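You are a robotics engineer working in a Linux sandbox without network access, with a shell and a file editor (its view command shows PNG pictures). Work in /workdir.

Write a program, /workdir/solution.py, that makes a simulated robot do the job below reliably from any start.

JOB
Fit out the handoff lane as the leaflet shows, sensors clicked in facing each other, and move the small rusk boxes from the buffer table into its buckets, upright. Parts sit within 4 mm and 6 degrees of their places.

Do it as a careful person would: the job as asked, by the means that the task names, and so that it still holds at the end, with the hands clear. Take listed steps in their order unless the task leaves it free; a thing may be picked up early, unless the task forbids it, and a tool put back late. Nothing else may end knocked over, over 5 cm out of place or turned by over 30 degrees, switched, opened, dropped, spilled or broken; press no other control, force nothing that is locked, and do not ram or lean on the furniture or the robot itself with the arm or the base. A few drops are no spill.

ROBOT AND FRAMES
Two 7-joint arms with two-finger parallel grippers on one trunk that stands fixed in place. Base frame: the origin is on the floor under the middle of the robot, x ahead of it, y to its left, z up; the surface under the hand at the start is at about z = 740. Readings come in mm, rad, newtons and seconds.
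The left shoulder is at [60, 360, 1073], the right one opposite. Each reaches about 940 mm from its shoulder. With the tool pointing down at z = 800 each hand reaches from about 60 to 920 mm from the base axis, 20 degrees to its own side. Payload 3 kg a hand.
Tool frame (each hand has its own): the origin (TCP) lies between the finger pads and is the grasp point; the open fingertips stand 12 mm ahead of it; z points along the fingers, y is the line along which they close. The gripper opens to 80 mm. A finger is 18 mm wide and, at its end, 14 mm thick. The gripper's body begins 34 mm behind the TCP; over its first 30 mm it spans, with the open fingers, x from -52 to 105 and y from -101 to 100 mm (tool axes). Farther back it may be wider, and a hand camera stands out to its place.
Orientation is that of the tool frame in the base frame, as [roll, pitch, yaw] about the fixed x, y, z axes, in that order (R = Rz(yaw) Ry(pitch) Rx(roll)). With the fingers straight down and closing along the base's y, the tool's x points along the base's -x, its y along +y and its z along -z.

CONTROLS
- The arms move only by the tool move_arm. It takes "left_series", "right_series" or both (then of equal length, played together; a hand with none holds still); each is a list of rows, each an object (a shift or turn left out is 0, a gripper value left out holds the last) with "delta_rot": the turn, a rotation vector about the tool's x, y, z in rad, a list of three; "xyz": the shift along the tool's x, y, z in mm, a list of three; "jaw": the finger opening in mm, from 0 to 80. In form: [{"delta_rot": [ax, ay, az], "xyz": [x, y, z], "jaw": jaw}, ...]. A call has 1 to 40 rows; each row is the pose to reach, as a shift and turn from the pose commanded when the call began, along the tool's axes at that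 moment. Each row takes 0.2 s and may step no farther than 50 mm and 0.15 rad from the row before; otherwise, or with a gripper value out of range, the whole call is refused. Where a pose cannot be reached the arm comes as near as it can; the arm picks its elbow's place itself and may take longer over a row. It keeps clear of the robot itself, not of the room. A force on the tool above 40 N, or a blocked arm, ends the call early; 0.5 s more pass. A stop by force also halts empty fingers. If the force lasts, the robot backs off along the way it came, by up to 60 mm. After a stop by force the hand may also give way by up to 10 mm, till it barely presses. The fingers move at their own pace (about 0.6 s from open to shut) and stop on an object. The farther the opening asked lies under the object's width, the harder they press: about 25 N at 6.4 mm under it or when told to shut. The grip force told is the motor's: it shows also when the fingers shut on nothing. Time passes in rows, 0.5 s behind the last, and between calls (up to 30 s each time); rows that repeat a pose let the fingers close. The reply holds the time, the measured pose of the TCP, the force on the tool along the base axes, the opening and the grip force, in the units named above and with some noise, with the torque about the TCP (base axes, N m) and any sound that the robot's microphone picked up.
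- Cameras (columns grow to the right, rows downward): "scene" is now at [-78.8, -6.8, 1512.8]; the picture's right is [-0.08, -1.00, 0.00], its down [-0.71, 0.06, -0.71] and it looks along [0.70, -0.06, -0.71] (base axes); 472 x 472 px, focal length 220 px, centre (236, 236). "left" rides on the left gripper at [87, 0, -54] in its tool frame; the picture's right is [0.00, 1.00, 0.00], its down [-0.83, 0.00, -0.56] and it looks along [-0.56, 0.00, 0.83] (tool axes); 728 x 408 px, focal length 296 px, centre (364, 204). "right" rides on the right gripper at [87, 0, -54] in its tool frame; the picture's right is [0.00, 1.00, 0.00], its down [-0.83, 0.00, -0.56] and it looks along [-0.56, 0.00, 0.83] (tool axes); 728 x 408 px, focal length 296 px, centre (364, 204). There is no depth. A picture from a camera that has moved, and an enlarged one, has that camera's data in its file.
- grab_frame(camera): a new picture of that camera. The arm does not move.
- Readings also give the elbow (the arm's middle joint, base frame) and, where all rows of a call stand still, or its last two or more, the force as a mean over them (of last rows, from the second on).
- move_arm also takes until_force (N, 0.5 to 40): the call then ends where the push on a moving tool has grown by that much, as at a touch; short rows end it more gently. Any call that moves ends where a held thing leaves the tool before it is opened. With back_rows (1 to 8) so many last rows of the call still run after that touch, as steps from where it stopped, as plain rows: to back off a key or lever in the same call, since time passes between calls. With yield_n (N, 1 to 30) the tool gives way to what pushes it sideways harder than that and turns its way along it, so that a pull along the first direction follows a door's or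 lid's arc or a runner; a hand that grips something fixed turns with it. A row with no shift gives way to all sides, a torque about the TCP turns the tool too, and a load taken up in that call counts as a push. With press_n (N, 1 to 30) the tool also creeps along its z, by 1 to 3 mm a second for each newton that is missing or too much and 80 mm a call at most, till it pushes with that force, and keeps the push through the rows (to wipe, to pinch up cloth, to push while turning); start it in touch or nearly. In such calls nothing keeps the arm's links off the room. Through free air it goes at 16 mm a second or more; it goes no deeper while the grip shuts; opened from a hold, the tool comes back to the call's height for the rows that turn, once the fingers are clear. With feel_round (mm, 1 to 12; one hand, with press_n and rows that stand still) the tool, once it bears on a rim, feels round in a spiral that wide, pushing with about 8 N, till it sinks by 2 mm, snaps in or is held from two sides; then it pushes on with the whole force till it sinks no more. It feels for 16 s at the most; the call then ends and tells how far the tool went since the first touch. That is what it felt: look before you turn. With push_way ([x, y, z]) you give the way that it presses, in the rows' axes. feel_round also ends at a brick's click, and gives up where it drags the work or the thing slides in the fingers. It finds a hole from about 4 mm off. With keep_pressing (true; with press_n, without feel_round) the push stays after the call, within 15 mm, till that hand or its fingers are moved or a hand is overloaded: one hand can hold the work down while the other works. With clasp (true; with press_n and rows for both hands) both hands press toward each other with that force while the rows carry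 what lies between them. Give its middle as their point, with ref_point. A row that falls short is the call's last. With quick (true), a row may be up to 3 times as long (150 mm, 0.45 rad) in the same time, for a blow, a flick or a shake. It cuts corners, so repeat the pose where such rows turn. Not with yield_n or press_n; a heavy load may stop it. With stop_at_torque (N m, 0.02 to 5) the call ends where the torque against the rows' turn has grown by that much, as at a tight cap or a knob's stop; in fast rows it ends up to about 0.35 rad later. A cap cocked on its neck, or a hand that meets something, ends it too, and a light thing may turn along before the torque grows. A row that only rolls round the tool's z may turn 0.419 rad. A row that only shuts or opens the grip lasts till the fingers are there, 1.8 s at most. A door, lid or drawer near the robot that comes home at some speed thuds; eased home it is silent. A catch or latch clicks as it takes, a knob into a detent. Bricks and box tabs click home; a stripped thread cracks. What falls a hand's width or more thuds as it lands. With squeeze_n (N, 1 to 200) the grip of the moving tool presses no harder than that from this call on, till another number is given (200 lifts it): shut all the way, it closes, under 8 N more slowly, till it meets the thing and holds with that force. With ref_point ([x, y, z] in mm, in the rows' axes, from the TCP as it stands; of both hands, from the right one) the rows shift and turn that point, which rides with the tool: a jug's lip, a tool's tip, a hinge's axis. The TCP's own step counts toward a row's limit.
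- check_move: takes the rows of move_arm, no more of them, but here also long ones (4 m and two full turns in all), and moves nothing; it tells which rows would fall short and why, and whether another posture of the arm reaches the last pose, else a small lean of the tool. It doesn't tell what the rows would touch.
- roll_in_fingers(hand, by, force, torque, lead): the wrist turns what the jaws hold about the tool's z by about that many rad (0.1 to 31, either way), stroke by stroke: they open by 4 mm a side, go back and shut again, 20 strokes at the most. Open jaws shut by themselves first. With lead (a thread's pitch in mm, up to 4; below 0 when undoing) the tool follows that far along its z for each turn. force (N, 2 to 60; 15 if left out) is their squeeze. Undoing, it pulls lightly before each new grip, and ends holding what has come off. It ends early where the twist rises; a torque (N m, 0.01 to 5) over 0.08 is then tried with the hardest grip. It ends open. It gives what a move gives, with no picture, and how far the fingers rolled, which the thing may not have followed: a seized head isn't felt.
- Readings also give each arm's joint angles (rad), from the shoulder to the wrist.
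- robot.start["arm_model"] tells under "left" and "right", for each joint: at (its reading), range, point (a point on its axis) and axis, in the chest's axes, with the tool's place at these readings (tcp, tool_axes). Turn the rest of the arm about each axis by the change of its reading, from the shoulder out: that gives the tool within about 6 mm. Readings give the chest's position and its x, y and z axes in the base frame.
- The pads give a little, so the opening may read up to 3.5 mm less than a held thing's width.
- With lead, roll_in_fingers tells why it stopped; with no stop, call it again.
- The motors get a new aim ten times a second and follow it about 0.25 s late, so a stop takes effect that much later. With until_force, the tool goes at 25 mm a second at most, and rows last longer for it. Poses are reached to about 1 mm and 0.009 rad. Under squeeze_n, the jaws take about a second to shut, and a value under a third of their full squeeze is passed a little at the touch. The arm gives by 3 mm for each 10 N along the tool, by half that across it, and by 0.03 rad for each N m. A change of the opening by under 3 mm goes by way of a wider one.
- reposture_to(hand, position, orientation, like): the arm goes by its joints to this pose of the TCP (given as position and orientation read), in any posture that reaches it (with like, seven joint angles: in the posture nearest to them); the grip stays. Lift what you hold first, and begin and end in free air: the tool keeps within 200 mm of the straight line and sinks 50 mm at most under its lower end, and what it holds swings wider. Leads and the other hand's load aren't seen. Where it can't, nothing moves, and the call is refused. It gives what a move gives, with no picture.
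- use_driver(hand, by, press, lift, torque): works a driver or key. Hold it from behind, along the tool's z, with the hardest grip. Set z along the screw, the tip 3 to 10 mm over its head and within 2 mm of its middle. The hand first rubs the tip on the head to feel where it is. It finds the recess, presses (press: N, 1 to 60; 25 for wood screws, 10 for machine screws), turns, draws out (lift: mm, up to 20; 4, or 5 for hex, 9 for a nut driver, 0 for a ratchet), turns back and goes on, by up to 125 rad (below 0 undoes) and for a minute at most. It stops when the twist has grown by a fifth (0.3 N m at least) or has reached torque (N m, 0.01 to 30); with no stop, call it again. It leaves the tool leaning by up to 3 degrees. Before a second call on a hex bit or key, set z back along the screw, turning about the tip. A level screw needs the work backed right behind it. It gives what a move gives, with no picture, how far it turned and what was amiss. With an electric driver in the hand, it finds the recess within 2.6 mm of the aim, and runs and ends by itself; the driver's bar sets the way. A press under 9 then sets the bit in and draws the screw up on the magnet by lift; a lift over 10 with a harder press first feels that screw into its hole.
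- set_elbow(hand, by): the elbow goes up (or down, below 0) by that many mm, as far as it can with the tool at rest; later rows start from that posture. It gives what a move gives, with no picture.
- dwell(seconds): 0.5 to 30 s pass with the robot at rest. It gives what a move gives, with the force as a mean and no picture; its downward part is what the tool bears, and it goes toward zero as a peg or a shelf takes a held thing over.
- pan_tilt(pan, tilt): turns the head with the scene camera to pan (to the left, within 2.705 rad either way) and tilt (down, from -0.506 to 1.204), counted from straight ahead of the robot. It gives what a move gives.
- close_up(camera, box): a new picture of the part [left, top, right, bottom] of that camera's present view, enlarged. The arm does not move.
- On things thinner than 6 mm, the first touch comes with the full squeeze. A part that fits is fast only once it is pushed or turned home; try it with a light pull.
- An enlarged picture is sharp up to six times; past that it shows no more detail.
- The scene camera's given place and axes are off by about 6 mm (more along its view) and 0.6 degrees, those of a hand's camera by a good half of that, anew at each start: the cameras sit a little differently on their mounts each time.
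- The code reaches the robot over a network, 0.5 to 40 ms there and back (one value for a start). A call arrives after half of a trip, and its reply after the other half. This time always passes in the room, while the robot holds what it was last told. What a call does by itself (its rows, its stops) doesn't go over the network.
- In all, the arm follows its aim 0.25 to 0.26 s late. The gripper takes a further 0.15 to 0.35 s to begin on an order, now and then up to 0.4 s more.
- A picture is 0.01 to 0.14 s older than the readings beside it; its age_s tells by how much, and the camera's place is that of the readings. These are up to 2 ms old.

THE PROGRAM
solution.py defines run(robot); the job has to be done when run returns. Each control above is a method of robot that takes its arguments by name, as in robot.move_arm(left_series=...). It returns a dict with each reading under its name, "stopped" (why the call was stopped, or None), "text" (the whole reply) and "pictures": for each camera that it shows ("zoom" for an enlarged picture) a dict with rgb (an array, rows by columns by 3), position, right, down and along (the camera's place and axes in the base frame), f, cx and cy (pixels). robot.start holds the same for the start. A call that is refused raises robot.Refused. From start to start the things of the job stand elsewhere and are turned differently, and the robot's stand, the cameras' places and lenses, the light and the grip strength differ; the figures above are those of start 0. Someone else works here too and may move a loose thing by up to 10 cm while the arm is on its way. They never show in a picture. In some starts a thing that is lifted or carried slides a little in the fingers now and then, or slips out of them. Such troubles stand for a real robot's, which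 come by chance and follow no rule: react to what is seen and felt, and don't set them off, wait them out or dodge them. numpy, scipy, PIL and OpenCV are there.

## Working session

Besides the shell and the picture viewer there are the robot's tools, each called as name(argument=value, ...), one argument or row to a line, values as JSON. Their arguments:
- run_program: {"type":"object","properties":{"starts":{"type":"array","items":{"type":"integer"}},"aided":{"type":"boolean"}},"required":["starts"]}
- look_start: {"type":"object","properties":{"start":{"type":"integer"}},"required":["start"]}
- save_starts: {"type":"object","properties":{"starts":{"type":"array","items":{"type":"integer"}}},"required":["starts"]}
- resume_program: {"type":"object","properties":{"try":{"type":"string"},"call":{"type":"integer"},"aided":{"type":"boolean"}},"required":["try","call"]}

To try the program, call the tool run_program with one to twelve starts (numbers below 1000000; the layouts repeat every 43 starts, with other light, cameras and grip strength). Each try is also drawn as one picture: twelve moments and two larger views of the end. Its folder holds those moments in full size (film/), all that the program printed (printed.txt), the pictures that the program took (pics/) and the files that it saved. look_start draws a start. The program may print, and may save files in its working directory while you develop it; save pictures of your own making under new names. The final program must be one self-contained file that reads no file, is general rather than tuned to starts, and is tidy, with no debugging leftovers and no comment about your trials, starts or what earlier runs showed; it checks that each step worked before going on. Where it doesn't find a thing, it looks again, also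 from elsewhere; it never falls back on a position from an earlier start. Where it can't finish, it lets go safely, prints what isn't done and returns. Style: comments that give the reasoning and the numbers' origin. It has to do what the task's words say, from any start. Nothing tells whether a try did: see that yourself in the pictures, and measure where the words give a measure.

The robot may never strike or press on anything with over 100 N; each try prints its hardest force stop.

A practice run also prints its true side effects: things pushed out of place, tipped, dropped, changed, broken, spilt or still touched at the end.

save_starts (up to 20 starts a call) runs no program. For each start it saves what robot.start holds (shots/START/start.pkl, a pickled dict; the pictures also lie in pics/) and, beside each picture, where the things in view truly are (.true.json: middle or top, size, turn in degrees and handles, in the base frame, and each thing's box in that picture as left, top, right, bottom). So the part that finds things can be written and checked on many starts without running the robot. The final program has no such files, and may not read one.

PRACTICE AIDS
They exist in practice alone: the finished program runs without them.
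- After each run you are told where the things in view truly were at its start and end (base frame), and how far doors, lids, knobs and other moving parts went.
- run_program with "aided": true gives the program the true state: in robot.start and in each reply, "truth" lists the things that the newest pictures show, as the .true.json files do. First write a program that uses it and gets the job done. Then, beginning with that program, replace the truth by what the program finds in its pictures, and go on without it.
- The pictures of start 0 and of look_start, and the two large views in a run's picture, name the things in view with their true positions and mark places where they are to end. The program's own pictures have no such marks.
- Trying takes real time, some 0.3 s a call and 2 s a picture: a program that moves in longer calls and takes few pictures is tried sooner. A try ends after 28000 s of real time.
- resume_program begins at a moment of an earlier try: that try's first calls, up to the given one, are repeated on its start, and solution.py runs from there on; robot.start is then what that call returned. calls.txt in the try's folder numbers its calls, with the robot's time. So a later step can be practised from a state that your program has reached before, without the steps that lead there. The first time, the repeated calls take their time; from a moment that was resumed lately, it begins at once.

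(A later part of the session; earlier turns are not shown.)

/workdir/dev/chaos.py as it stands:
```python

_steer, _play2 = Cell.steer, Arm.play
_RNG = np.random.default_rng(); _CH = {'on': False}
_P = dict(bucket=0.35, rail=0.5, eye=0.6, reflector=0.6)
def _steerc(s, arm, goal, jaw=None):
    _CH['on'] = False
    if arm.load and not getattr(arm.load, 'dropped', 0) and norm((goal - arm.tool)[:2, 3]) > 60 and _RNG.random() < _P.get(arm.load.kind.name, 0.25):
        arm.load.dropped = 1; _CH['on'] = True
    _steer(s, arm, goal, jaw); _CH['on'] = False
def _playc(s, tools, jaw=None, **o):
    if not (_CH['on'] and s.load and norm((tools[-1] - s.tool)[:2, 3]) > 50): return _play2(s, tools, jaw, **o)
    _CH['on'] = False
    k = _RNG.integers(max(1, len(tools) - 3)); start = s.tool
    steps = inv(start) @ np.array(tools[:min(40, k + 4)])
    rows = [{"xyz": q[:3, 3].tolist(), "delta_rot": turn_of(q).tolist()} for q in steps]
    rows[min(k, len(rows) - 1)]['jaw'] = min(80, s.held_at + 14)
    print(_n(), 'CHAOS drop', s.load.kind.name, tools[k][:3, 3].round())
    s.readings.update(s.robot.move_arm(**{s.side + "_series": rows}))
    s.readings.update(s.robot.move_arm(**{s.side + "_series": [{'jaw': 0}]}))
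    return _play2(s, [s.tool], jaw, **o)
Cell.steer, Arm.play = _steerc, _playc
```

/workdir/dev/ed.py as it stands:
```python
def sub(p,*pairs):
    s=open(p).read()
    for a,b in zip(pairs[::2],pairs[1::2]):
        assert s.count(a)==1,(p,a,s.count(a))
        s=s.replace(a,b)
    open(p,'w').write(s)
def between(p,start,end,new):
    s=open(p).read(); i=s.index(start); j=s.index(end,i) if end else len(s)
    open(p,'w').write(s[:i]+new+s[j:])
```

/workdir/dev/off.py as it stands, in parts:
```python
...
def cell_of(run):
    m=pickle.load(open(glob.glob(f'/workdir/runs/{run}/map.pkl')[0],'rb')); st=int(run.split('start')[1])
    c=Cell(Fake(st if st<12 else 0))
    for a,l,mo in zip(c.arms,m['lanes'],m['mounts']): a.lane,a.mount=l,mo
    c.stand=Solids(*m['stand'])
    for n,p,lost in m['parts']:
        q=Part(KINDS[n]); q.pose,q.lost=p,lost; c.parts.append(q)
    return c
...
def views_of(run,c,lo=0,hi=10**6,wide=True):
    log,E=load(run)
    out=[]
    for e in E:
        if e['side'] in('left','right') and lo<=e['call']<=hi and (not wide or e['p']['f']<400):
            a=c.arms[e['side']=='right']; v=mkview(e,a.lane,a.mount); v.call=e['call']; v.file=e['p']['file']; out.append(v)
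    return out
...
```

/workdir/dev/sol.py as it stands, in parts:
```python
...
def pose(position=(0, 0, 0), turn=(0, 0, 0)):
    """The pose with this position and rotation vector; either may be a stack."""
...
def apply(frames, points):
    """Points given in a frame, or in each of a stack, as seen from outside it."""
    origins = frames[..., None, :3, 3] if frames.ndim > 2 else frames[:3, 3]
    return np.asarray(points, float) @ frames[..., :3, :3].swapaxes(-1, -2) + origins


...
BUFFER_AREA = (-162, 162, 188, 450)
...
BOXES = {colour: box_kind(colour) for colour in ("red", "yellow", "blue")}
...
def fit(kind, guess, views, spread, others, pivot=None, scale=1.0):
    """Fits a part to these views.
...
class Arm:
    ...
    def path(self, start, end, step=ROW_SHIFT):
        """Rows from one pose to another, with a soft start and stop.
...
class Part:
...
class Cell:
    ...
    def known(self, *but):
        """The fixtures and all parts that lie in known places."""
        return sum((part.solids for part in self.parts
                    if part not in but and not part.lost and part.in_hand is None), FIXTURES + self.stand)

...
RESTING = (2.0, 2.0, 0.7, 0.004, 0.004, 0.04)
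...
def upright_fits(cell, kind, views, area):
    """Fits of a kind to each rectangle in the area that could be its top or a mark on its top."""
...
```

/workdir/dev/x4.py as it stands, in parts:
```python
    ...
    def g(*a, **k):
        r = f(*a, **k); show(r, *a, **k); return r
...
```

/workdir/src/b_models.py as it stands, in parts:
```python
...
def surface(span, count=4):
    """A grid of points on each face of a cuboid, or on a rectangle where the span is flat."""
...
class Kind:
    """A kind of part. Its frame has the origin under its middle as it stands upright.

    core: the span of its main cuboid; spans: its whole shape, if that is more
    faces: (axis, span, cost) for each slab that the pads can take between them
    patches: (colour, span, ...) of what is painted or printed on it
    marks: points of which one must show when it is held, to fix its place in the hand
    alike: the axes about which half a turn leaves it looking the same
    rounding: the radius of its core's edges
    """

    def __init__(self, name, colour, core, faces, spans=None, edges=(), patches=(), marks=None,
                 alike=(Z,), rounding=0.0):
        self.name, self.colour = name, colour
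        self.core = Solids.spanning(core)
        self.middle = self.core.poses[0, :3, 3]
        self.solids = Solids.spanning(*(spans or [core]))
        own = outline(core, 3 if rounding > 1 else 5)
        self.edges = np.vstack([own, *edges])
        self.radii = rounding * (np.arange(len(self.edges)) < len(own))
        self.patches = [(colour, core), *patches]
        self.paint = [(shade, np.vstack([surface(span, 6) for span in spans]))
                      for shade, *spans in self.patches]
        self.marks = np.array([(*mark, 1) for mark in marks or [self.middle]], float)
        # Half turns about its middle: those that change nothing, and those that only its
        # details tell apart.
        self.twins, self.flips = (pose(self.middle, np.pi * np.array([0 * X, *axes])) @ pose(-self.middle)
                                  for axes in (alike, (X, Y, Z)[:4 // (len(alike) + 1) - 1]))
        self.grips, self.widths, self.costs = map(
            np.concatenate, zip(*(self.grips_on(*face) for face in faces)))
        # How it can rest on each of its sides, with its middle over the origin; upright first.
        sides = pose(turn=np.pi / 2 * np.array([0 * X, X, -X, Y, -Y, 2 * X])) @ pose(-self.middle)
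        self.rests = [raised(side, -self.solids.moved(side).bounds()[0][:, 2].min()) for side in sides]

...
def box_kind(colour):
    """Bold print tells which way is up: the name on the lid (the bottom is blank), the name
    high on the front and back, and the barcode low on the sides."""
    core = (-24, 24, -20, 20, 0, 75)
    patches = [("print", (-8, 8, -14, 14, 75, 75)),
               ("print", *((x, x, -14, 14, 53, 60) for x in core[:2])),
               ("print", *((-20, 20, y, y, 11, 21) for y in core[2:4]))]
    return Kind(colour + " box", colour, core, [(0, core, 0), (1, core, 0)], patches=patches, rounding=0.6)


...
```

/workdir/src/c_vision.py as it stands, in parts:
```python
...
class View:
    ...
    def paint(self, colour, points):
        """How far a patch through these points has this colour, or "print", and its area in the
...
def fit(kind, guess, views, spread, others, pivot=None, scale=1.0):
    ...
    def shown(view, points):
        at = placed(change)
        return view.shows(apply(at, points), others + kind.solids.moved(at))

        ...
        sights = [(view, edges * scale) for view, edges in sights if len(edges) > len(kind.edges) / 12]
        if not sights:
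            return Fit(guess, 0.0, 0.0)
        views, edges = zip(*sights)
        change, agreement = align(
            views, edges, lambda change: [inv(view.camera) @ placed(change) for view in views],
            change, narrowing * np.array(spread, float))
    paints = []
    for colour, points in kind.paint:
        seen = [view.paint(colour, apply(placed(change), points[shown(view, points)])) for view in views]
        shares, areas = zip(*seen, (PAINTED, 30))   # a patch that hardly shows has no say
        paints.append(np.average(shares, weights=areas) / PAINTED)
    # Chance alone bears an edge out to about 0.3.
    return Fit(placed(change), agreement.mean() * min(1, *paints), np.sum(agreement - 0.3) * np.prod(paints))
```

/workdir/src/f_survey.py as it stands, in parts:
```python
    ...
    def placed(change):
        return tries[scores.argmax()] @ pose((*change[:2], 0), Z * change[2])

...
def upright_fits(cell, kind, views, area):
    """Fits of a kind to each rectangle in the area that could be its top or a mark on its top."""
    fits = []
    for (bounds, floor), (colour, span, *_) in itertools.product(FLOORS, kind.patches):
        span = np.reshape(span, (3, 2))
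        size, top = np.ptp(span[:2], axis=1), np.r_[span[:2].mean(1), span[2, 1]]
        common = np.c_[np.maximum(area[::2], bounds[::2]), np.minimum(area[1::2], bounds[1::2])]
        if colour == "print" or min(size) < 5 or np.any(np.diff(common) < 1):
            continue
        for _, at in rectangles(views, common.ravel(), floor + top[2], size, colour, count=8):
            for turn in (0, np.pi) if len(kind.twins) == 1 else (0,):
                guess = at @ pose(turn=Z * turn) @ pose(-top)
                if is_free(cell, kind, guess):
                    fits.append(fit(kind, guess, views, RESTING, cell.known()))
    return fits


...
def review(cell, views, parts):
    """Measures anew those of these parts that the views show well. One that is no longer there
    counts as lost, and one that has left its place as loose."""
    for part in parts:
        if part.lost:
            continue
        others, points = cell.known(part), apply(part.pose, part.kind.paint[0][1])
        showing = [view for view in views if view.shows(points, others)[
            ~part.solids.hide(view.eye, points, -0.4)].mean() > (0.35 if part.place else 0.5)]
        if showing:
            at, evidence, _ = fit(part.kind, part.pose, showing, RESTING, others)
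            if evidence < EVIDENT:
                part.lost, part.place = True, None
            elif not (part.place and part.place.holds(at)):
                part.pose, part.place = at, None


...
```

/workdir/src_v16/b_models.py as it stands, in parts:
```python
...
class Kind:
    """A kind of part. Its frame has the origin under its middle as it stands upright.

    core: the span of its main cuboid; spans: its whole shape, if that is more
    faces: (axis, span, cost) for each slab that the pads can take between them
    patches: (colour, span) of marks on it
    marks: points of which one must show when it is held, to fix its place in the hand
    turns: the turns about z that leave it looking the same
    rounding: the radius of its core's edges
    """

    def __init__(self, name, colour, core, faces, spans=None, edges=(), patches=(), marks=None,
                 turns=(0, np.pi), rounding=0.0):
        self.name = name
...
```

```bash
cd /workdir && cat > dev/t4.py <<'E'
from tum import *
import sol
for run in ['016_start8','016_start0','016_start1']+['012_start%d'%k for k in (5,6,7,9,10,11)]+['011_start2','011_start3']:
    c=cell_of(run); V=views_of(run,c,56,100 if run<'016' else 66)[-3:]; out=[]
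    for p in c.parts:
        if 'box' in p.kind.name and not p.lost:
            f=fit(p.kind,p.pose,V,RESTING,c.known(p)); g=fit(p.kind,p.pose@p.kind.flips[1],V,RESTING,c.known(p)); out.append('%s%.2f/%.0f:%.0f'%(p.kind.name[0],f.evidence,f.weight,g.weight))
    print(run,' '.join(out))
    if run=='016_start8':
        old=c.parts; c.parts=[Part(p.kind) for p in old]; k=BOXES['yellow']
        for f in upright_fits(c,k,V,BUFFER_AREA): print(f.pose[:3,3],f[1:])
        print([p.pose[:3,3] for p in old if p.kind is k])
E
python dev/t4.py
```

```text
016_start8 y0.84/127:56 y0.82/712:201 b0.80/590:132 b0.78/323:55 r0.76/708:81 r0.85/2110:89 r0.83/1447:236 y0.81/595:98 b0.76/356:47 y0.83/913:99 b0.82/422:108 r0.83/897:169
[ 35.8  362.38 779.99] (np.float32(0.78403157), np.float64(680.0049654695065))
[-45.86 221.73 780.25] (np.float32(0.8267143), np.float64(915.8206243884009))
[-48.54 400.38 780.19] (np.float32(0.7928561), np.float64(583.5620723025789))
[136.36 220.92 780.05] (np.float64(0.2962667635213756), np.float64(39.85883609947812))
[-43.39 257.04 780.08] (np.float64(0.17433375693548495), np.float64(0.14020830794028125))
[  6.54 362.44 780.13] (np.float64(0.2949896161070082), np.float64(112.47656019932975))
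[120.07 257.   779.89] (np.float64(0.1763145878374466), np.float64(98.2368651029623))
[array([136.36, 220.92, 780.05]), array([ 35.8 , 362.38, 779.99]), array([-48.54, 400.38, 780.19]), array([-45.86, 221.73, 780.25])]
016_start0 y0.72/157:81 y0.67/268:57 b0.58/184:81 b0.71/228:31 r0.71/1262:117 r0.71/1421:68 r0.76/1045:113 y0.70/247:108 b0.71/250:65 y0.70/276:90 b0.50/140:70 r0.81/472:83
016_start1 y0.81/646:151 y0.87/771:190 b0.60/221:46 b0.80/337:75 r0.83/1975:162 r0.86/686:132 r0.85/1041:151 y0.89/489:68 b0.86/701:80 y0.87/679:94 b0.74/390:47 r0.89/1473:303
012_start5 y0.81/694:143 b0.79/366:106 y0.83/616:185 r0.82/1491:142 r0.87/1399:97 b0.86/524:101 y0.89/493:54 b0.78/684:117 r0.88/690:121 b0.84/343:54 r0.87/1084:154 y0.88/1048:100
012_start6 y0.87/707:152 b0.71/386:56 y0.89/736:67 r0.89/1778:168 r0.88/1696:140 b0.77/296:50 y0.89/875:93 b0.89/851:125 r0.89/1422:160 b0.82/345:140 r0.93/803:122 y0.90/841:173
012_start7 y0.71/96:34 b0.56/197:31 y0.73/348:105 r0.75/392:82 r0.77/1251:136 b0.55/182:36 y0.80/433:66 b0.52/176:71 r0.79/925:123 b0.81/713:128 r0.78/1887:137 y0.75/451:66
012_start9 y0.75/371:156 b0.58/275:42 y0.78/352:80 r0.75/481:69 r0.85/1010:127 b0.58/198:86 y0.78/349:50 b0.59/158:57 r0.83/1272:108 b0.79/348:72 r0.86/1067:141 y0.83/440:105
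012_start10 y0.78/364:66 b0.59/138:93 y0.74/322:93 r0.79/1526:180 r0.84/2359:138 b0.50/298:51 y0.82/579:76 b0.66/278:46 r0.77/1166:100 b0.60/198:108 r0.79/559:155 y0.81/473:101
012_start11 y0.69/425:74 b0.63/402:128 y0.84/599:78 r0.77/2178:167 r0.78/2413:202 b0.65/219:47 y0.83/477:120 b0.60/252:52 r0.82/1370:83 b0.70/383:80 r0.83/503:195 y0.85/582:159
011_start2 y0.70/232:69 b0.55/280:66 y0.75/408:31 r0.74/819:88 r0.74/1591:88 b0.64/345:52 y0.75/299:73 b0.59/197:40 r0.78/1763:81 b0.73/305:120 r0.82/987:92 y0.75/280:98
011_start3 y0.69/275:53 b0.54/327:67 y0.74/274:68 r0.69/733:82 r0.69/525:124 b0.61/131:42 y0.70/395:58 b0.71/266:66 r0.75/1648:92 b0.79/282:41 r0.79/1386:129 y0.79/326:111
```

```bash
cd /workdir && python - <<'E'
import sys; sys.path.insert(0,'dev')
from ed import *
sub('src/b_models.py','''        self.paint = [(shade, np.vstack([surface(span, 6) for span in spans]))
                      for shade, *spans in self.patches]
''','''        self.paint = {shade: [surface(span, 6) for other, span in self.patches if other == shade]
                      for shade, _ in self.patches}
''','(colour, span, ...) of','(colour, span) of',
'''    patches = [("print", (-8, 8, -14, 14, 75, 75)),
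               ("print", *((x, x, -14, 14, 53, 60) for x in core[:2])),
               ("print", *((-20, 20, y, y, 11, 21) for y in core[2:4]))]
    return Kind(colour + " box", colour, core, [(0, core, 0), (1, core, 0)], patches=patches, rounding=0.6)
''','''    prints = [(-8, 8, -14, 14, 75, 75), *((x, x, -14, 14, 53, 60) for x in core[:2]),
              *((-20, 20, y, y, 11, 21) for y in core[2:4])]
    return Kind(colour + " box", colour, core, [(0, core, 0), (1, core, 0)],
                patches=[("print", span) for span in prints], rounding=0.6)
''')
sub('src/c_vision.py','''    for colour, points in kind.paint:
        seen = [view.paint(colour, apply(placed(change), points[shown(view, points)])) for view in views]
''','''    for colour, patches in kind.paint.items():
        seen = [view.paint(colour, apply(placed(change), points[shown(view, points)]))
                for view in views for points in patches]
''')
sub('src/f_survey.py','(colour, span, *_)','(colour, span)','part.kind.paint[0][1]','part.kind.paint[part.kind.colour][0]')
E
python dev/build.py dev/rec.py dev/x4.py dev/chaos.py && python dev/t4.py && python dev/tum.py | grep -A1 flips | cut -c1-150
```

```text
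016_start8 y0.84/118:70 y0.82/519:201 b0.83/407:128 b0.78/244:55 r0.76/318:81 r0.85/536:148 r0.83/599:236 y0.81/429:98 b0.76/192:54 y0.83/463:99 b0.84/392:108 r0.83/532:170
[ 35.8  362.38 779.99] (np.float32(0.78403157), np.float64(490.56737784114034))
[-45.86 221.73 780.25] (np.float32(0.8267143), np.float64(462.25421113613965))
[-48.54 400.38 780.19] (np.float32(0.7928561), np.float64(424.09550383602067))
[136.36 220.92 780.05] (np.float64(0.5545129936285668), np.float64(62.05945197780269))
[-43.39 257.04 780.08] (np.float64(0.17433375693548495), np.float64(0.056103702019313154))
[  6.54 362.44 780.13] (np.float64(0.2949896161070082), np.float64(56.57884913409743))
[120.07 257.   779.89] (np.float64(0.1763145878374466), np.float64(24.9967279035074))
[array([136.36, 220.92, 780.05]), array([ 35.8 , 362.38, 779.99]), array([-48.54, 400.38, 780.19]), array([-45.86, 221.73, 780.25])]
016_start0 y0.72/134:81 y0.72/242:70 b0.79/226:83 b0.71/129:36 r0.71/454:120 r0.71/329:92 r0.76/400:116 y0.75/262:108 b0.71/217:68 y0.76/294:107 b0.79/212:70 r0.81/298:83
016_start1 y0.81/502:156 y0.87/571:190 b0.60/202:46 b0.80/280:78 r0.83/453:162 r0.86/394:132 r0.85/544:156 y0.89/287:78 b0.86/355:97 y0.87/505:109 b0.74/209:53 r0.89/657:303
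012_start5 y0.81/437:143 b0.79/276:113 y0.83/521:185 r0.82/540:142 r0.87/572:136 b0.86/296:101 y0.89/249:76 b0.78/323:117 r0.88/378:126 b0.84/229:60 r0.87/466:157 y0.88/465:115
012_start6 y0.87/535:152 b0.71/260:62 y0.89/357:89 r0.89/579:168 r0.88/495:159 b0.77/192:51 y0.89/493:122 b0.89/483:132 r0.89/602:160 b0.90/345:140 r0.93/449:122 y0.90/614:182
012_start7 y0.71/83:37 b0.56/113:32 y0.73/292:105 r0.75/278:82 r0.77/476:136 b0.55/149:36 y0.80/311:79 b0.80/229:90 r0.79/478:127 b0.86/333:128 r0.78/408:129 y0.76/321:66
012_start9 y0.75/369:156 b0.58/145:42 y0.82/347:88 r0.75/288:69 r0.85/396:134 b0.84/259:87 y0.78/194:50 b0.68/197:57 r0.83/541:116 b0.84/295:83 r0.86/513:143 y0.83/349:105
012_start10 y0.78/273:98 b0.67/125:77 y0.74/324:93 r0.79/443:180 r0.84/492:164 b0.50/188:51 y0.82/340:94 b0.66/191:46 r0.77/460:109 b0.70/242:108 r0.79/559:155 y0.81/320:126
012_start11 y0.78/295:74 b0.79/329:110 y0.84/317:89 r0.77/448:152 r0.78/573:185 b0.65/219:57 y0.83/466:120 b0.83/197:66 r0.82/397:104 b0.81/410:94 r0.83/503:195 y0.85/509:170
011_start2 y0.70/161:69 b0.71/229:75 y0.75/224:52 r0.74/369:88 r0.74/388:88 b0.64/161:53 y0.78/253:86 b0.71/213:48 r0.78/447:107 b0.73/203:93 r0.82/380:92 y0.75/237:113
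011_start3 y0.69/149:60 b0.71/237:73 y0.76/234:68 r0.69/252:82 r0.69/363:124 b0.66/161:47 y0.76/299:75 b0.79/212:69 r0.75/357:113 b0.79/157:44 r0.79/447:131 y0.80/294:113
   flips ['0.80 303']
   rail 2.9 2.1 [('0.80 303', [7.0, -109.0, 792.0]), ('0.53 102', [-28.0, -108.0, 805.0]), ('0.43 70', [38.0, -111.0, 788.0]), ('0.42 49', [-85.0, -10
--
   flips ['0.04 7', '0.06 12', '0.63 136', '0.45 69']
   eye 4.0 6.9 [('0.63 136', [-205.0, 136.0, 750.0]), ('0.64 135', [-205.0, 136.0, 750.0]), ('0.61 130', [-205.0, 136.0, 751.0]), ('0.59 108', [-205.0
--
   flips ['0.62 358', '0.56 162']
   bucket 7.7 2.1 [('0.62 358', [134.0, -246.0, 756.0]), ('0.46 193', [133.0, -246.0, 760.0]), ('0.34 33', [131.0, -244.0, 788.0])]
--
   flips ['0.73 137', '0.75 314']
   blue box 7.5 3.7 [('0.75 314', [47.0, 228.0, 800.0]), ('0.42 65', [48.0, 217.0, 798.0]), ('0.40 27', [53.0, 216.0, 805.0]), ('0.61 222', [46.0, 227
--
   flips ['0.56 310', '0.59 177']
   bucket 6.4 2.4 [('0.56 310', [-17.0, -265.0, 756.0]), ('0.51 244', [-20.0, -262.0, 769.0]), ('0.53 280', [-18.0, -265.0, 759.0])]
--
   flips ['0.84 260']
   rail 4.8 3.5 [('0.84 260', [-46.0, -296.0, 750.0]), ('0.40 37', [-90.0, -297.0, 749.0]), ('0.28 -9', [-18.0, -428.0, 766.0]), ('0.36 27', [-12.0, -
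--
   flips ['0.11 0', '0.08 5', '0.09 7', '0.38 18']
   eye 5.7 8.4 [('0.38 18', [58.0, -59.0, 801.0]), ('0.05 2', [59.0, -49.0, 794.0]), ('0.36 13', [58.0, -56.0, 802.0]), ('0.11 1', [71.0, -62.0, 792.0
```

run_program(
  starts=[0,1,2,3,4,5,6,7,8,9,10,11],
)

```text
start 0: the program ran to its end; ended at 224 s after 119 calls; force stops 0; side effects: none; picture: runs/017_start0/film.png
truly, at the start (base frame, mm): lane bucket middle [649.0, -264.0, 756.0], turned 75.0 degrees; lane bucket middle [464.0, -180.0, 756.0], turned 56.0 degrees; lane bucket middle [563.0, -510.0, 756.0], turned -156.0 degrees; lane bucket middle [840.0, -252.0, 756.0], turned 95.0 degrees; guide rail middle [622.0, -387.0, 750.0], turned -93.0 degrees; guide rail middle [645.0, -430.0, 750.0], turned -89.0 degrees; small rusk box middle [782.0, 330.0, 817.0], turned -91.0 degrees; small rusk box middle [532.0, 396.0, 817.0], turned 149.0 degrees; small rusk box middle [609.0, 384.0, 817.0], turned -96.0 degrees; small rusk box middle [631.0, 233.0, 817.0], turned 43.0 degrees; small rusk box middle [776.0, 397.0, 817.0], turned -91.0 degrees; small rusk box middle [707.0, 245.0, 817.0], turned -92.0 degrees; small rusk box middle [628.0, 309.0, 817.0], turned -93.0 degrees; small rusk box middle [706.0, 322.0, 817.0], turned 42.0 degrees; small rusk box middle [538.0, 295.0, 817.0], turned -67.0 degrees; small rusk box middle [706.0, 392.0, 817.0], turned -87.0 degrees
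truly, at the end (base frame, mm): lane bucket middle [649.0, -264.0, 756.0], turned 75.0 degrees; lane bucket middle [464.0, -180.0, 756.0], turned 56.0 degrees; lane bucket middle [782.0, 1.0, 796.0], turned 90.0 degrees; lane bucket middle [840.0, -254.0, 756.0], turned 91.0 degrees; guide rail middle [622.0, -387.0, 750.0], turned -93.0 degrees; guide rail middle [645.0, -430.0, 750.0], turned -89.0 degrees; small rusk box middle [782.0, 330.0, 817.0], turned -91.0 degrees; small rusk box middle [532.0, 396.0, 817.0], turned 149.0 degrees; small rusk box middle [609.0, 384.0, 817.0], turned -96.0 degrees; small rusk box middle [631.0, 233.0, 817.0], turned 43.0 degrees; small rusk box middle [776.0, 397.0, 817.0], turned -91.0 degrees; small rusk box middle [707.0, 245.0, 817.0], turned -92.0 degrees; small rusk box middle [628.0, 309.0, 817.0], turned -93.0 degrees; small rusk box middle [706.0, 322.0, 817.0], turned 42.0 degrees; small rusk box middle [538.0, 295.0, 817.0], turned -67.0 degrees; small rusk box middle [706.0, 392.0, 817.0], turned -87.0 degrees
] == bucket 2 right bucket from [ 174.00 -253.00  740.00] to [  39.00    0.00  780.00] cost 1.6 w 4 lean 0 [-27.00   0.00  27.00]
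     [93] fit      bucket ev 0.68 [ 0.35 -0.00  0.04] [ 0.53  2.19 -9.88]
     [93] fit      bucket ev 0.64 [ 1.01  0.46 -0.07] [-1.53 -0.18 -3.56]
     [95] {'until_force': 5.0} err [ 0.59 -0.42  0.17] F [-0.20 -0.20 -0.30] jaw 27.2  
     [96] {} err [-0.00 -0.10  0.00] F [ 0.00  0.40  0.80] jaw 3.4  
     [97] {'until_force': 15.0} err [-0.10 -0.10  0.30] F [-0.70 -0.40 -2.00] jaw 3.4  z 760.3
     [98] {} err [ 0.00  0.40  1.10] F [ 1.00  1.00  0.50] jaw 3.4 ['heard: thud'] z 864.4
Setback: the bucket has slipped out
[99] ?? search 156 -252 ['bucket']
Traceback (most recent call last):
  File "solution.py", line 1846, in run
    _run(robot)
    ~~~~^^^^^^^
  File "solution.py", line 1735, in run
    work(cell, places)
    ~~~~^^^^^^^^^^^^^^
  File "solution.py", line 1714, in work
    recover(cell)
    ~~~~~~~^^^^^^
  File "solution.py", line 1684, in recover
    search(cell)
    ~~~~~~^^^^^^
  File "solution.py", line 1324, in search
    search_round(cell, *spots[0], twist)
    ~~~~~~~~~~~~^^^^^^^^^^^^^^^^^^^^^^^^
  File "solution.py", line 1837, in search_round
    print(_n(), '?? search', round(x), round(y), [p.kind.name for p in lost]); _search(cell, x, y, twist); _R.snap(cell)
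                                                                               ~~~~~~~^^^^^^^^^^^^^^^^^^^
  File "solution.py", line 1303, in search_round
    found = list(pick_out())
  File "solution.py", line 1297, in pick_out
    guesses = tumbled(kind, views, strange_edges(views, cell.known()), cell.known())
                                   ~~~~~~~~~~~~~^^^^^^^^^^^^^^^^^^^^^
  File "solution.py", line 563, in strange_edges
    support = np.mean([view.edginess(points, unit(along)[:, None]) for view in views], axis=(0, 2))
                       ~~~~~~~~~~~~~^^^^^^^^^^^^^^^^^^^^^^^^^^^^^^
  File "solution.py", line 474, in edginess
    field = sample(self.layers["edges"], pixels)
  File "solution.py", line 488, in sample
    return cv2.remap(layer, pixels.astype(np.float32), None, how, borderMode=cv2.BORDER_REPLICATE)
           ~~~~~~~~~^^^^^^^^^^^^^^^^^^^^^^^^^^^^^^^^^^^^^^^^^^^^^^^^^^^^^^^^^^^^^^^^^^^^^^^^^^^^^^
cv2.error: OpenCV(4.12.0) /io/opencv/modules/imgproc/src/imgwarp.cpp:1713: error: (-215:Assertion failed) dst.cols < SHRT_MAX && dst.rows < SHRT_MAX && src.cols < SHRT_MAX && src.rows < SHRT_MAX in function 'remap'

cpu 58 wall 470

start 1: the program ran to its end; ended at 1003 s after 385 calls; force stops 0; side effects: none; picture: runs/017_start1/film.png
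truly, at the start (base frame, mm): lane bucket middle [570.0, -132.0, 756.0], turned -84.0 degrees; lane bucket middle [426.0, 1.0, 756.0], turned -82.0 degrees; lane bucket middle [726.0, -188.0, 756.0], turned -90.0 degrees; lane bucket middle [827.0, -151.0, 756.0], turned -81.0 degrees; guide rail middle [536.0, -252.0, 750.0], turned -96.0 degrees; guide rail middle [594.0, -403.0, 750.0], turned -91.0 degrees; small rusk box middle [797.0, 397.0, 817.0], turned -87.0 degrees; small rusk box middle [543.0, 492.0, 817.0], turned -76.0 degrees; small rusk box middle [616.0, 474.0, 817.0], turned -84.0 degrees; small rusk box middle [639.0, 347.0, 817.0], turned -85.0 degrees; small rusk box middle [787.0, 495.0, 817.0], turned -87.0 degrees; small rusk box middle [706.0, 327.0, 817.0], turned -87.0 degrees; small rusk box middle [618.0, 409.0, 817.0], turned -99.0 degrees; small rusk box middle [719.0, 428.0, 817.0], turned 177.0 degrees; small rusk box middle [531.0, 421.0, 817.0], turned -82.0 degrees; small rusk box middle [698.0, 491.0, 817.0], turned -82.0 degrees
truly, at the end (base frame, mm): lane bucket middle [626.0, 100.0, 796.0], turned -90.0 degrees; lane bucket middle [438.0, 23.0, 768.0], turned -81.0 degrees; lane bucket middle [704.0, 100.0, 796.0], turned -90.0 degrees; lane bucket middle [782.0, 100.0, 796.0], turned -90.0 degrees; guide rail middle [536.0, -252.0, 750.0], turned -96.0 degrees; guide rail middle [594.0, -403.0, 750.0], turned -91.0 degrees; small rusk box middle [797.0, 397.0, 817.0], turned -87.0 degrees; small rusk box middle [543.0, 492.0, 817.0], turned -76.0 degrees; small rusk box middle [616.0, 474.0, 817.0], turned -84.0 degrees; small rusk box middle [639.0, 347.0, 817.0], turned -85.0 degrees; small rusk box middle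 [787.0, 495.0, 817.0], turned -87.0 degrees; small rusk box middle [706.0, 327.0, 817.0], turned -87.0 degrees; small rusk box middle [618.0, 409.0, 817.0], turned -99.0 degrees; small rusk box middle [719.0, 428.0, 817.0], turned 177.0 degrees; small rusk box middle [531.0, 421.0, 817.0], turned -82.0 degrees; small rusk box middle [698.0, 491.0, 817.0], turned -82.0 degrees
  1.94]
     [324] {'until_force': 5.0} err [ 0.41 -0.10 43.30] F [ 0.70  0.40  0.00] jaw 27.8 ['stopped in row 4 (left hand): touch'] 
Setback: the fingers met something on the way to the bucket
[324] ?? search -227 -76 ['bucket']
     [339] examined bucket  [-227.00  -76.00  768.00] [-0.99 -0.15 -0.01]
    [339] ?? bucket at [-227.00  -76.00  768.00] up [-0.99 -0.15 -0.01]
[339] == bucket 4 left bucket from [-210.00  -74.00  768.00] to [-290.00   70.00  740.00] cost 7.7 w 4 lean 53 [  0.00  63.00  30.00]
     [341] fit      bucket ev 0.79 [-0.12 -0.16 -0.16] [-0.92 -0.17  0.78]
     [341] fit      rail ev 0.85 [ 0.23  0.02 -0.08] [-0.29 -0.03  1.47]
     [343] {'until_force': 5.0} err [  1.45   0.74  43.38] F [-0.00  0.30  1.50] jaw 27.8 ['stopped in row 4 (left hand): touch'] 
Setback: the fingers met something on the way to the bucket
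[343] ?? search -227 -77 ['bucket']
     [358] examined bucket  [-226.00  -77.00  768.00] [-0.99 -0.15 -0.01]
    [358] ?? bucket at [-226.00  -77.00  768.00] up [-0.99 -0.15 -0.01]
[358] == bucket 4 left bucket from [-210.00  -74.00  768.00] to [-290.00   70.00  740.00] cost 7.7 w 4 lean 53 [  0.00  63.00  30.00]
     [360] fit      bucket ev 0.76 [-0.43 -0.03  0.01] [-0.07 -0.02  2.09]
     [360] fit      rail ev 0.87 [-0.10 -0.13 -0.07] [-0.23 -0.03  0.04]
     [362] {'until_force': 5.0} err [ 0.43 -0.29 43.27] F [-0.40  0.10  0.80] jaw 27.1 ['stopped in row 4 (left hand): touch'] 
Setback: the fingers met something on the way to the bucket
[362] ?? search -227 -77 ['bucket']
     [378] examined bucket  [-227.00  -77.00  768.00] [-0.99 -0.15 -0.00]
    [378] ?? bucket at [-227.00  -77.00  768.00] up [-0.99 -0.15 -0.00]
[378] == bucket 4 left bucket from [-210.00  -74.00  768.00] to [-290.00   70.00  740.00] cost 7.7 w 4 lean 53 [  0.00  63.00  30.00]
     [381] fit      bucket ev 0.78 [-0.13 -0.25 -0.05] [ 0.07 -0.03  2.71]
     [381] fit      rail ev 0.86 [ 0.16 -0.52  0.06] [-0.03 -0.23 -2.83]
     [383] {'until_force': 5.0} err [-0.40  0.42 43.50] F [ 0.90 -0.50 -0.40] jaw 27.9 ['stopped in row 4 (left hand): touch'] 
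Setback: the fingers met something on the way to the bucket
Giving up: too many setbacks
Not done: bucket 4, left rail, right rail, eye, reflector, right box of row 1, left box of row 1, middle box of row 1, right box of row 2, left box of row 2, middle box of row 2, right box of row 3, left box of row 3, middle box of row 3, right box of row 4, left box of row 4, middle box of row 4
cpu 295 wall 1512

start 2: the program ran to its end; ended at 250 s after 134 calls; force stops 0; side effects: none; picture: runs/017_start2/film.png
truly, at the start (base frame, mm): lane bucket middle [514.0, -278.0, 756.0], turned -39.0 degrees; lane bucket middle [642.0, -295.0, 756.0], turned -84.0 degrees; lane bucket middle [739.0, -308.0, 756.0], turned -89.0 degrees; lane bucket middle [819.0, -310.0, 756.0], turned -95.0 degrees; guide rail middle [556.0, -416.0, 750.0], turned -93.0 degrees; guide rail middle [605.0, -556.0, 750.0], turned 46.0 degrees; small rusk box middle [785.0, 273.0, 817.0], turned -67.0 degrees; small rusk box middle [555.0, 338.0, 817.0], turned 124.0 degrees; small rusk box middle [634.0, 362.0, 817.0], turned 178.0 degrees; small rusk box middle [637.0, 171.0, 817.0], turned -95.0 degrees; small rusk box middle [771.0, 358.0, 817.0], turned 89.0 degrees; small rusk box middle [712.0, 191.0, 817.0], turned -137.0 degrees; small rusk box middle [632.0, 269.0, 817.0], turned 68.0 degrees; small rusk box middle [711.0, 281.0, 817.0], turned -81.0 degrees; small rusk box middle [527.0, 259.0, 817.0], turned -91.0 degrees; small rusk box middle [706.0, 342.0, 817.0], turned -87.0 degrees
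truly, at the end (base frame, mm): lane bucket middle [625.0, -144.0, 798.0], turned -67.0 degrees; lane bucket middle [642.0, -295.0, 756.0], turned -84.0 degrees; lane bucket middle [782.0, -49.0, 796.0], turned 90.0 degrees; lane bucket middle [704.0, -50.0, 796.0], turned -90.0 degrees; guide rail middle [556.0, -416.0, 750.0], turned -93.0 degrees; guide rail middle [605.0, -556.0, 750.0], turned 46.0 degrees; small rusk box middle [785.0, 273.0, 817.0], turned -67.0 degrees; small rusk box middle [555.0, 338.0, 817.0], turned 124.0 degrees; small rusk box middle [634.0, 362.0, 817.0], turned 178.0 degrees; small rusk box middle [637.0, 171.0, 817.0], turned -95.0 degrees; small rusk box middle [771.0, 358.0, 817.0], turned 89.0 degrees; small rusk box middle [712.0, 191.0, 817.0], turned -137.0 degrees; small rusk box middle [632.0, 269.0, 817.0], turned 68.0 degrees; small rusk box middle [711.0, 281.0, 817.0], turned -81.0 degrees; small rusk box middle [527.0, 259.0, 817.0], turned -91.0 degrees; small rusk box middle [706.0, 342.0, 817.0], turned -87.0 degrees
00  -5.00  27.00]
     [116] fit      bucket ev 0.63 [ 1.91 -0.79 -0.14] [ 1.37  0.11 -3.62]
     [116] fit      bucket ev 0.71 [ 0.87  0.27 -0.16] [ 0.99  0.08 -1.27]
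     [116] fit      rail ev 0.87 [ 0.57 -0.11 -0.40] [-0.20  1.20  1.19]
     [116] fit      eye ev 0.60 [ 0.68 -0.30  0.10] [ -0.20  -0.11 -16.24]
     [118] {'until_force': 5.0} err [ 0.69  0.57  1.22] F [ 0.00  0.40  0.70] jaw 25.1  
     [119] {} err [ 0.10 -0.00 -0.40] F [-0.10  1.30  2.50] jaw 3.3  
     [120] {'until_force': 15.0} err [-0.80  0.70 -0.60] F [-0.60  0.70 -1.60] jaw 3.3  z 759.3
[121] CHAOS drop bucket [-107.00 -111.00  891.00]
Setback: the bucket has slipped out
[124] ?? search -43 -10 ['bucket']
Traceback (most recent call last):
  File "solution.py", line 1846, in run
    _run(robot)
    ~~~~^^^^^^^
  File "solution.py", line 1735, in run
    work(cell, places)
    ~~~~^^^^^^^^^^^^^^
  File "solution.py", line 1714, in work
    recover(cell)
    ~~~~~~~^^^^^^
  File "solution.py", line 1684, in recover
    search(cell)
    ~~~~~~^^^^^^
  File "solution.py", line 1324, in search
    search_round(cell, *spots[0], twist)
    ~~~~~~~~~~~~^^^^^^^^^^^^^^^^^^^^^^^^
  File "solution.py", line 1837, in search_round
    print(_n(), '?? search', round(x), round(y), [p.kind.name for p in lost]); _search(cell, x, y, twist); _R.snap(cell)
                                                                               ~~~~~~~^^^^^^^^^^^^^^^^^^^
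  File "solution.py", line 1303, in search_round
    found = list(pick_out())
  File "solution.py", line 1297, in pick_out
    guesses = tumbled(kind, views, strange_edges(views, cell.known()), cell.known())
                                   ~~~~~~~~~~~~~^^^^^^^^^^^^^^^^^^^^^
  File "solution.py", line 563, in strange_edges
    support = np.mean([view.edginess(points, unit(along)[:, None]) for view in views], axis=(0, 2))
                       ~~~~~~~~~~~~~^^^^^^^^^^^^^^^^^^^^^^^^^^^^^^
  File "solution.py", line 474, in edginess
    field = sample(self.layers["edges"], pixels)
  File "solution.py", line 488, in sample
    return cv2.remap(layer, pixels.astype(np.float32), None, how, borderMode=cv2.BORDER_REPLICATE)
           ~~~~~~~~~^^^^^^^^^^^^^^^^^^^^^^^^^^^^^^^^^^^^^^^^^^^^^^^^^^^^^^^^^^^^^^^^^^^^^^^^^^^^^^
cv2.error: OpenCV(4.12.0) /io/opencv/modules/imgproc/src/imgwarp.cpp:1713: error: (-215:Assertion failed) dst.cols < SHRT_MAX && dst.rows < SHRT_MAX && src.cols < SHRT_MAX && src.rows < SHRT_MAX in function 'remap'

cpu 57 wall 543

start 3: the program ran to its end; ended at 179 s after 91 calls; force stops 0; side effects: none; picture: runs/017_start3/film.png
truly, at the start (base frame, mm): lane bucket middle [401.0, -64.0, 756.0], turned 117.0 degrees; lane bucket middle [528.0, -219.0, 756.0], turned 169.0 degrees; lane bucket middle [796.0, -201.0, 756.0], turned -75.0 degrees; lane bucket middle [653.0, -98.0, 756.0], turned 179.0 degrees; guide rail middle [557.0, -482.0, 750.0], turned -70.0 degrees; guide rail middle [644.0, -368.0, 750.0], turned -87.0 degrees; small rusk box middle [791.0, 394.0, 817.0], turned 48.0 degrees; small rusk box middle [551.0, 487.0, 817.0], turned -77.0 degrees; small rusk box middle [624.0, 444.0, 817.0], turned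 -89.0 degrees; small rusk box middle [627.0, 266.0, 817.0], turned -143.0 degrees; small rusk box middle [766.0, 482.0, 817.0], turned -80.0 degrees; small rusk box middle [717.0, 289.0, 817.0], turned -91.0 degrees; small rusk box middle [610.0, 380.0, 817.0], turned -68.0 degrees; small rusk box middle [688.0, 371.0, 817.0], turned -72.0 degrees; small rusk box middle [535.0, 359.0, 817.0], turned -85.0 degrees; small rusk box middle [696.0, 450.0, 817.0], turned -92.0 degrees
truly, at the end (base frame, mm): lane bucket middle [329.0, -42.0, 756.0], turned -153.0 degrees; lane bucket middle [528.0, -219.0, 756.0], turned 169.0 degrees; lane bucket middle [796.0, -201.0, 756.0], turned -75.0 degrees; lane bucket middle [653.0, -98.0, 756.0], turned 179.0 degrees; guide rail middle [644.0, -368.0, 750.0], turned -87.0 degrees; small rusk box middle [791.0, 394.0, 817.0], turned 48.0 degrees; small rusk box middle [551.0, 487.0, 817.0], turned -77.0 degrees; small rusk box middle [624.0, 444.0, 817.0], turned -89.0 degrees; small rusk box middle [627.0, 266.0, 817.0], turned -143.0 degrees; small rusk box middle [766.0, 482.0, 817.0], turned -80.0 degrees; small rusk box middle [717.0, 289.0, 817.0], turned -91.0 degrees; small rusk box middle [610.0, 380.0, 817.0], turned -68.0 degrees; small rusk box middle [688.0, 371.0, 817.0], turned -72.0 degrees; small rusk box middle [535.0, 359.0, 817.0], turned -85.0 degrees; small rusk box middle [696.0, 450.0, 817.0], turned -92.0 degrees; small rusk box middle [527.0, 274.0, 817.0], turned -90.0 degrees
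3] examined reflector  [  45.00 -337.00  778.00] [ 0.00 -0.00  1.00]
[70] prepared; lane [ 664.91   49.61] lost []
[70] == bucket 1 right bucket from [-264.00 -114.00  741.00] to [ 117.00    0.00  780.00] cost 4.8 w 4 lean 15 [  0.00  63.00  30.00]
     [73] fit      bucket ev 0.74 [-0.27 -0.96 -0.18] [-1.11  1.49 -3.29]
     [75] {'until_force': 5.0} err [-0.13  0.50  0.07] F [-0.00 -0.90  0.50] jaw 27.3  
     [76] {} err [-0.10 -0.10  0.10] F [-1.40 -0.20  0.40] jaw 3.4  
     [77] {'until_force': 15.0} err [-0.70  0.60  0.70] F [ 0.40  0.10 -1.60] jaw 3.4  z 760.9
[78] CHAOS drop bucket [-96.00 -61.00 894.00]
Setback: the bucket has slipped out
[81] ?? search -115 -54 ['bucket']
Traceback (most recent call last):
  File "solution.py", line 1846, in run
    _run(robot)
    ~~~~^^^^^^^
  File "solution.py", line 1735, in run
    work(cell, places)
    ~~~~^^^^^^^^^^^^^^
  File "solution.py", line 1714, in work
    recover(cell)
    ~~~~~~~^^^^^^
  File "solution.py", line 1684, in recover
    search(cell)
    ~~~~~~^^^^^^
  File "solution.py", line 1324, in search
    search_round(cell, *spots[0], twist)
    ~~~~~~~~~~~~^^^^^^^^^^^^^^^^^^^^^^^^
  File "solution.py", line 1837, in search_round
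    print(_n(), '?? search', round(x), round(y), [p.kind.name for p in lost]); _search(cell, x, y, twist); _R.snap(cell)
                                                                               ~~~~~~~^^^^^^^^^^^^^^^^^^^
  File "solution.py", line 1303, in search_round
    found = list(pick_out())
  File "solution.py", line 1297, in pick_out
    guesses = tumbled(kind, views, strange_edges(views, cell.known()), cell.known())
                                   ~~~~~~~~~~~~~^^^^^^^^^^^^^^^^^^^^^
  File "solution.py", line 563, in strange_edges
    support = np.mean([view.edginess(points, unit(along)[:, None]) for view in views], axis=(0, 2))
                       ~~~~~~~~~~~~~^^^^^^^^^^^^^^^^^^^^^^^^^^^^^^
  File "solution.py", line 474, in edginess
    field = sample(self.layers["edges"], pixels)
  File "solution.py", line 488, in sample
    return cv2.remap(layer, pixels.astype(np.float32), None, how, borderMode=cv2.BORDER_REPLICATE)
           ~~~~~~~~~^^^^^^^^^^^^^^^^^^^^^^^^^^^^^^^^^^^^^^^^^^^^^^^^^^^^^^^^^^^^^^^^^^^^^^^^^^^^^^
cv2.error: OpenCV(4.12.0) /io/opencv/modules/imgproc/src/imgwarp.cpp:1713: error: (-215:Assertion failed) dst.cols < SHRT_MAX && dst.rows < SHRT_MAX && src.cols < SHRT_MAX && src.rows < SHRT_MAX in function 'remap'

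cpu 50 wall 432

start 4: the program ran to its end; ended at 213 s after 112 calls; force stops 0; side effects: none; picture: runs/017_start4/film.png
truly, at the start (base frame, mm): lane bucket middle [483.0, -256.0, 756.0], turned 35.0 degrees; lane bucket middle [781.0, -555.0, 756.0], turned 177.0 degrees; lane bucket middle [704.0, -194.0, 756.0], turned -23.0 degrees; lane bucket middle [884.0, -256.0, 756.0], turned -68.0 degrees; guide rail middle [495.0, -366.0, 750.0], turned -98.0 degrees; guide rail middle [695.0, -430.0, 750.0], turned -89.0 degrees; small rusk box middle [819.0, 322.0, 817.0], turned 101.0 degrees; small rusk box middle [577.0, 389.0, 817.0], turned 83.0 degrees; small rusk box middle [689.0, 398.0, 817.0], turned -99.0 degrees; small rusk box middle [670.0, 223.0, 817.0], turned -95.0 degrees; small rusk box middle [833.0, 395.0, 817.0], turned -170.0 degrees; small rusk box middle [765.0, 237.0, 817.0], turned -95.0 degrees; small rusk box middle [668.0, 326.0, 817.0], turned -105.0 degrees; small rusk box middle [742.0, 305.0, 817.0], turned 32.0 degrees; small rusk box middle [581.0, 300.0, 817.0], turned -90.0 degrees; small rusk box middle [756.0, 392.0, 817.0], turned -87.0 degrees
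truly, at the end (base frame, mm): lane bucket middle [483.0, -256.0, 756.0], turned 35.0 degrees; lane bucket middle [697.0, -140.0, 782.0], turned -68.0 degrees; lane bucket middle [884.0, -256.0, 756.0], turned -68.0 degrees; guide rail middle [495.0, -366.0, 750.0], turned -98.0 degrees; guide rail middle [695.0, -430.0, 750.0], turned -89.0 degrees; small rusk box middle [819.0, 322.0, 817.0], turned 101.0 degrees; small rusk box middle [577.0, 389.0, 817.0], turned 83.0 degrees; small rusk box middle [689.0, 398.0, 817.0], turned -99.0 degrees; small rusk box middle [670.0, 223.0, 817.0], turned -95.0 degrees; small rusk box middle [833.0, 395.0, 817.0], turned -170.0 degrees; small rusk box middle [765.0, 237.0, 817.0], turned -95.0 degrees; small rusk box middle [668.0, 326.0, 817.0], turned -105.0 degrees; small rusk box middle [742.0, 305.0, 817.0], turned 32.0 degrees; small rusk box middle [581.0, 300.0, 817.0], turned -90.0 degrees; small rusk box middle [756.0, 392.0, 817.0], turned -87.0 degrees; small rusk box middle [592.0, 224.0, 817.0], turned -83.0 degrees
221.00  756.00] up [ 0.00 -0.00  1.00]
[92] == bucket 1 right bucket from [ -94.00 -221.00  740.00] to [ 117.00    0.00  780.00] cost 5.5 w 4 lean 15 [  0.00 -63.00  30.00]
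     [94] fit      bucket ev 0.76 [-0.25  0.46  0.45] [ 1.04  0.66  1.09]
     [94] fit      bucket ev 0.82 [ 0.15 -0.59  0.07] [ 0.41 -1.12  3.61]
     [96] {'until_force': 5.0} err [ 1.37 -1.71  1.11] F [ 0.50  0.00 -0.60] jaw 27.9  
     [97] {} err [ 0.10 -0.10  0.00] F [ 0.70 -0.10  0.50] jaw 3.3  
     [98] {'until_force': 15.0} err [-0.90 -0.00 -0.70] F [ 0.30 -0.40 -0.60] jaw 3.3  z 759.4
[99] CHAOS drop bucket [  32.00 -167.00  894.00]
Setback: the bucket has slipped out
[102] ?? search 66 -43 ['bucket']
Traceback (most recent call last):
  File "solution.py", line 1846, in run
    _run(robot)
    ~~~~^^^^^^^
  File "solution.py", line 1735, in run
    work(cell, places)
    ~~~~^^^^^^^^^^^^^^
  File "solution.py", line 1714, in work
    recover(cell)
    ~~~~~~~^^^^^^
  File "solution.py", line 1684, in recover
    search(cell)
    ~~~~~~^^^^^^
  File "solution.py", line 1324, in search
    search_round(cell, *spots[0], twist)
    ~~~~~~~~~~~~^^^^^^^^^^^^^^^^^^^^^^^^
  File "solution.py", line 1837, in search_round
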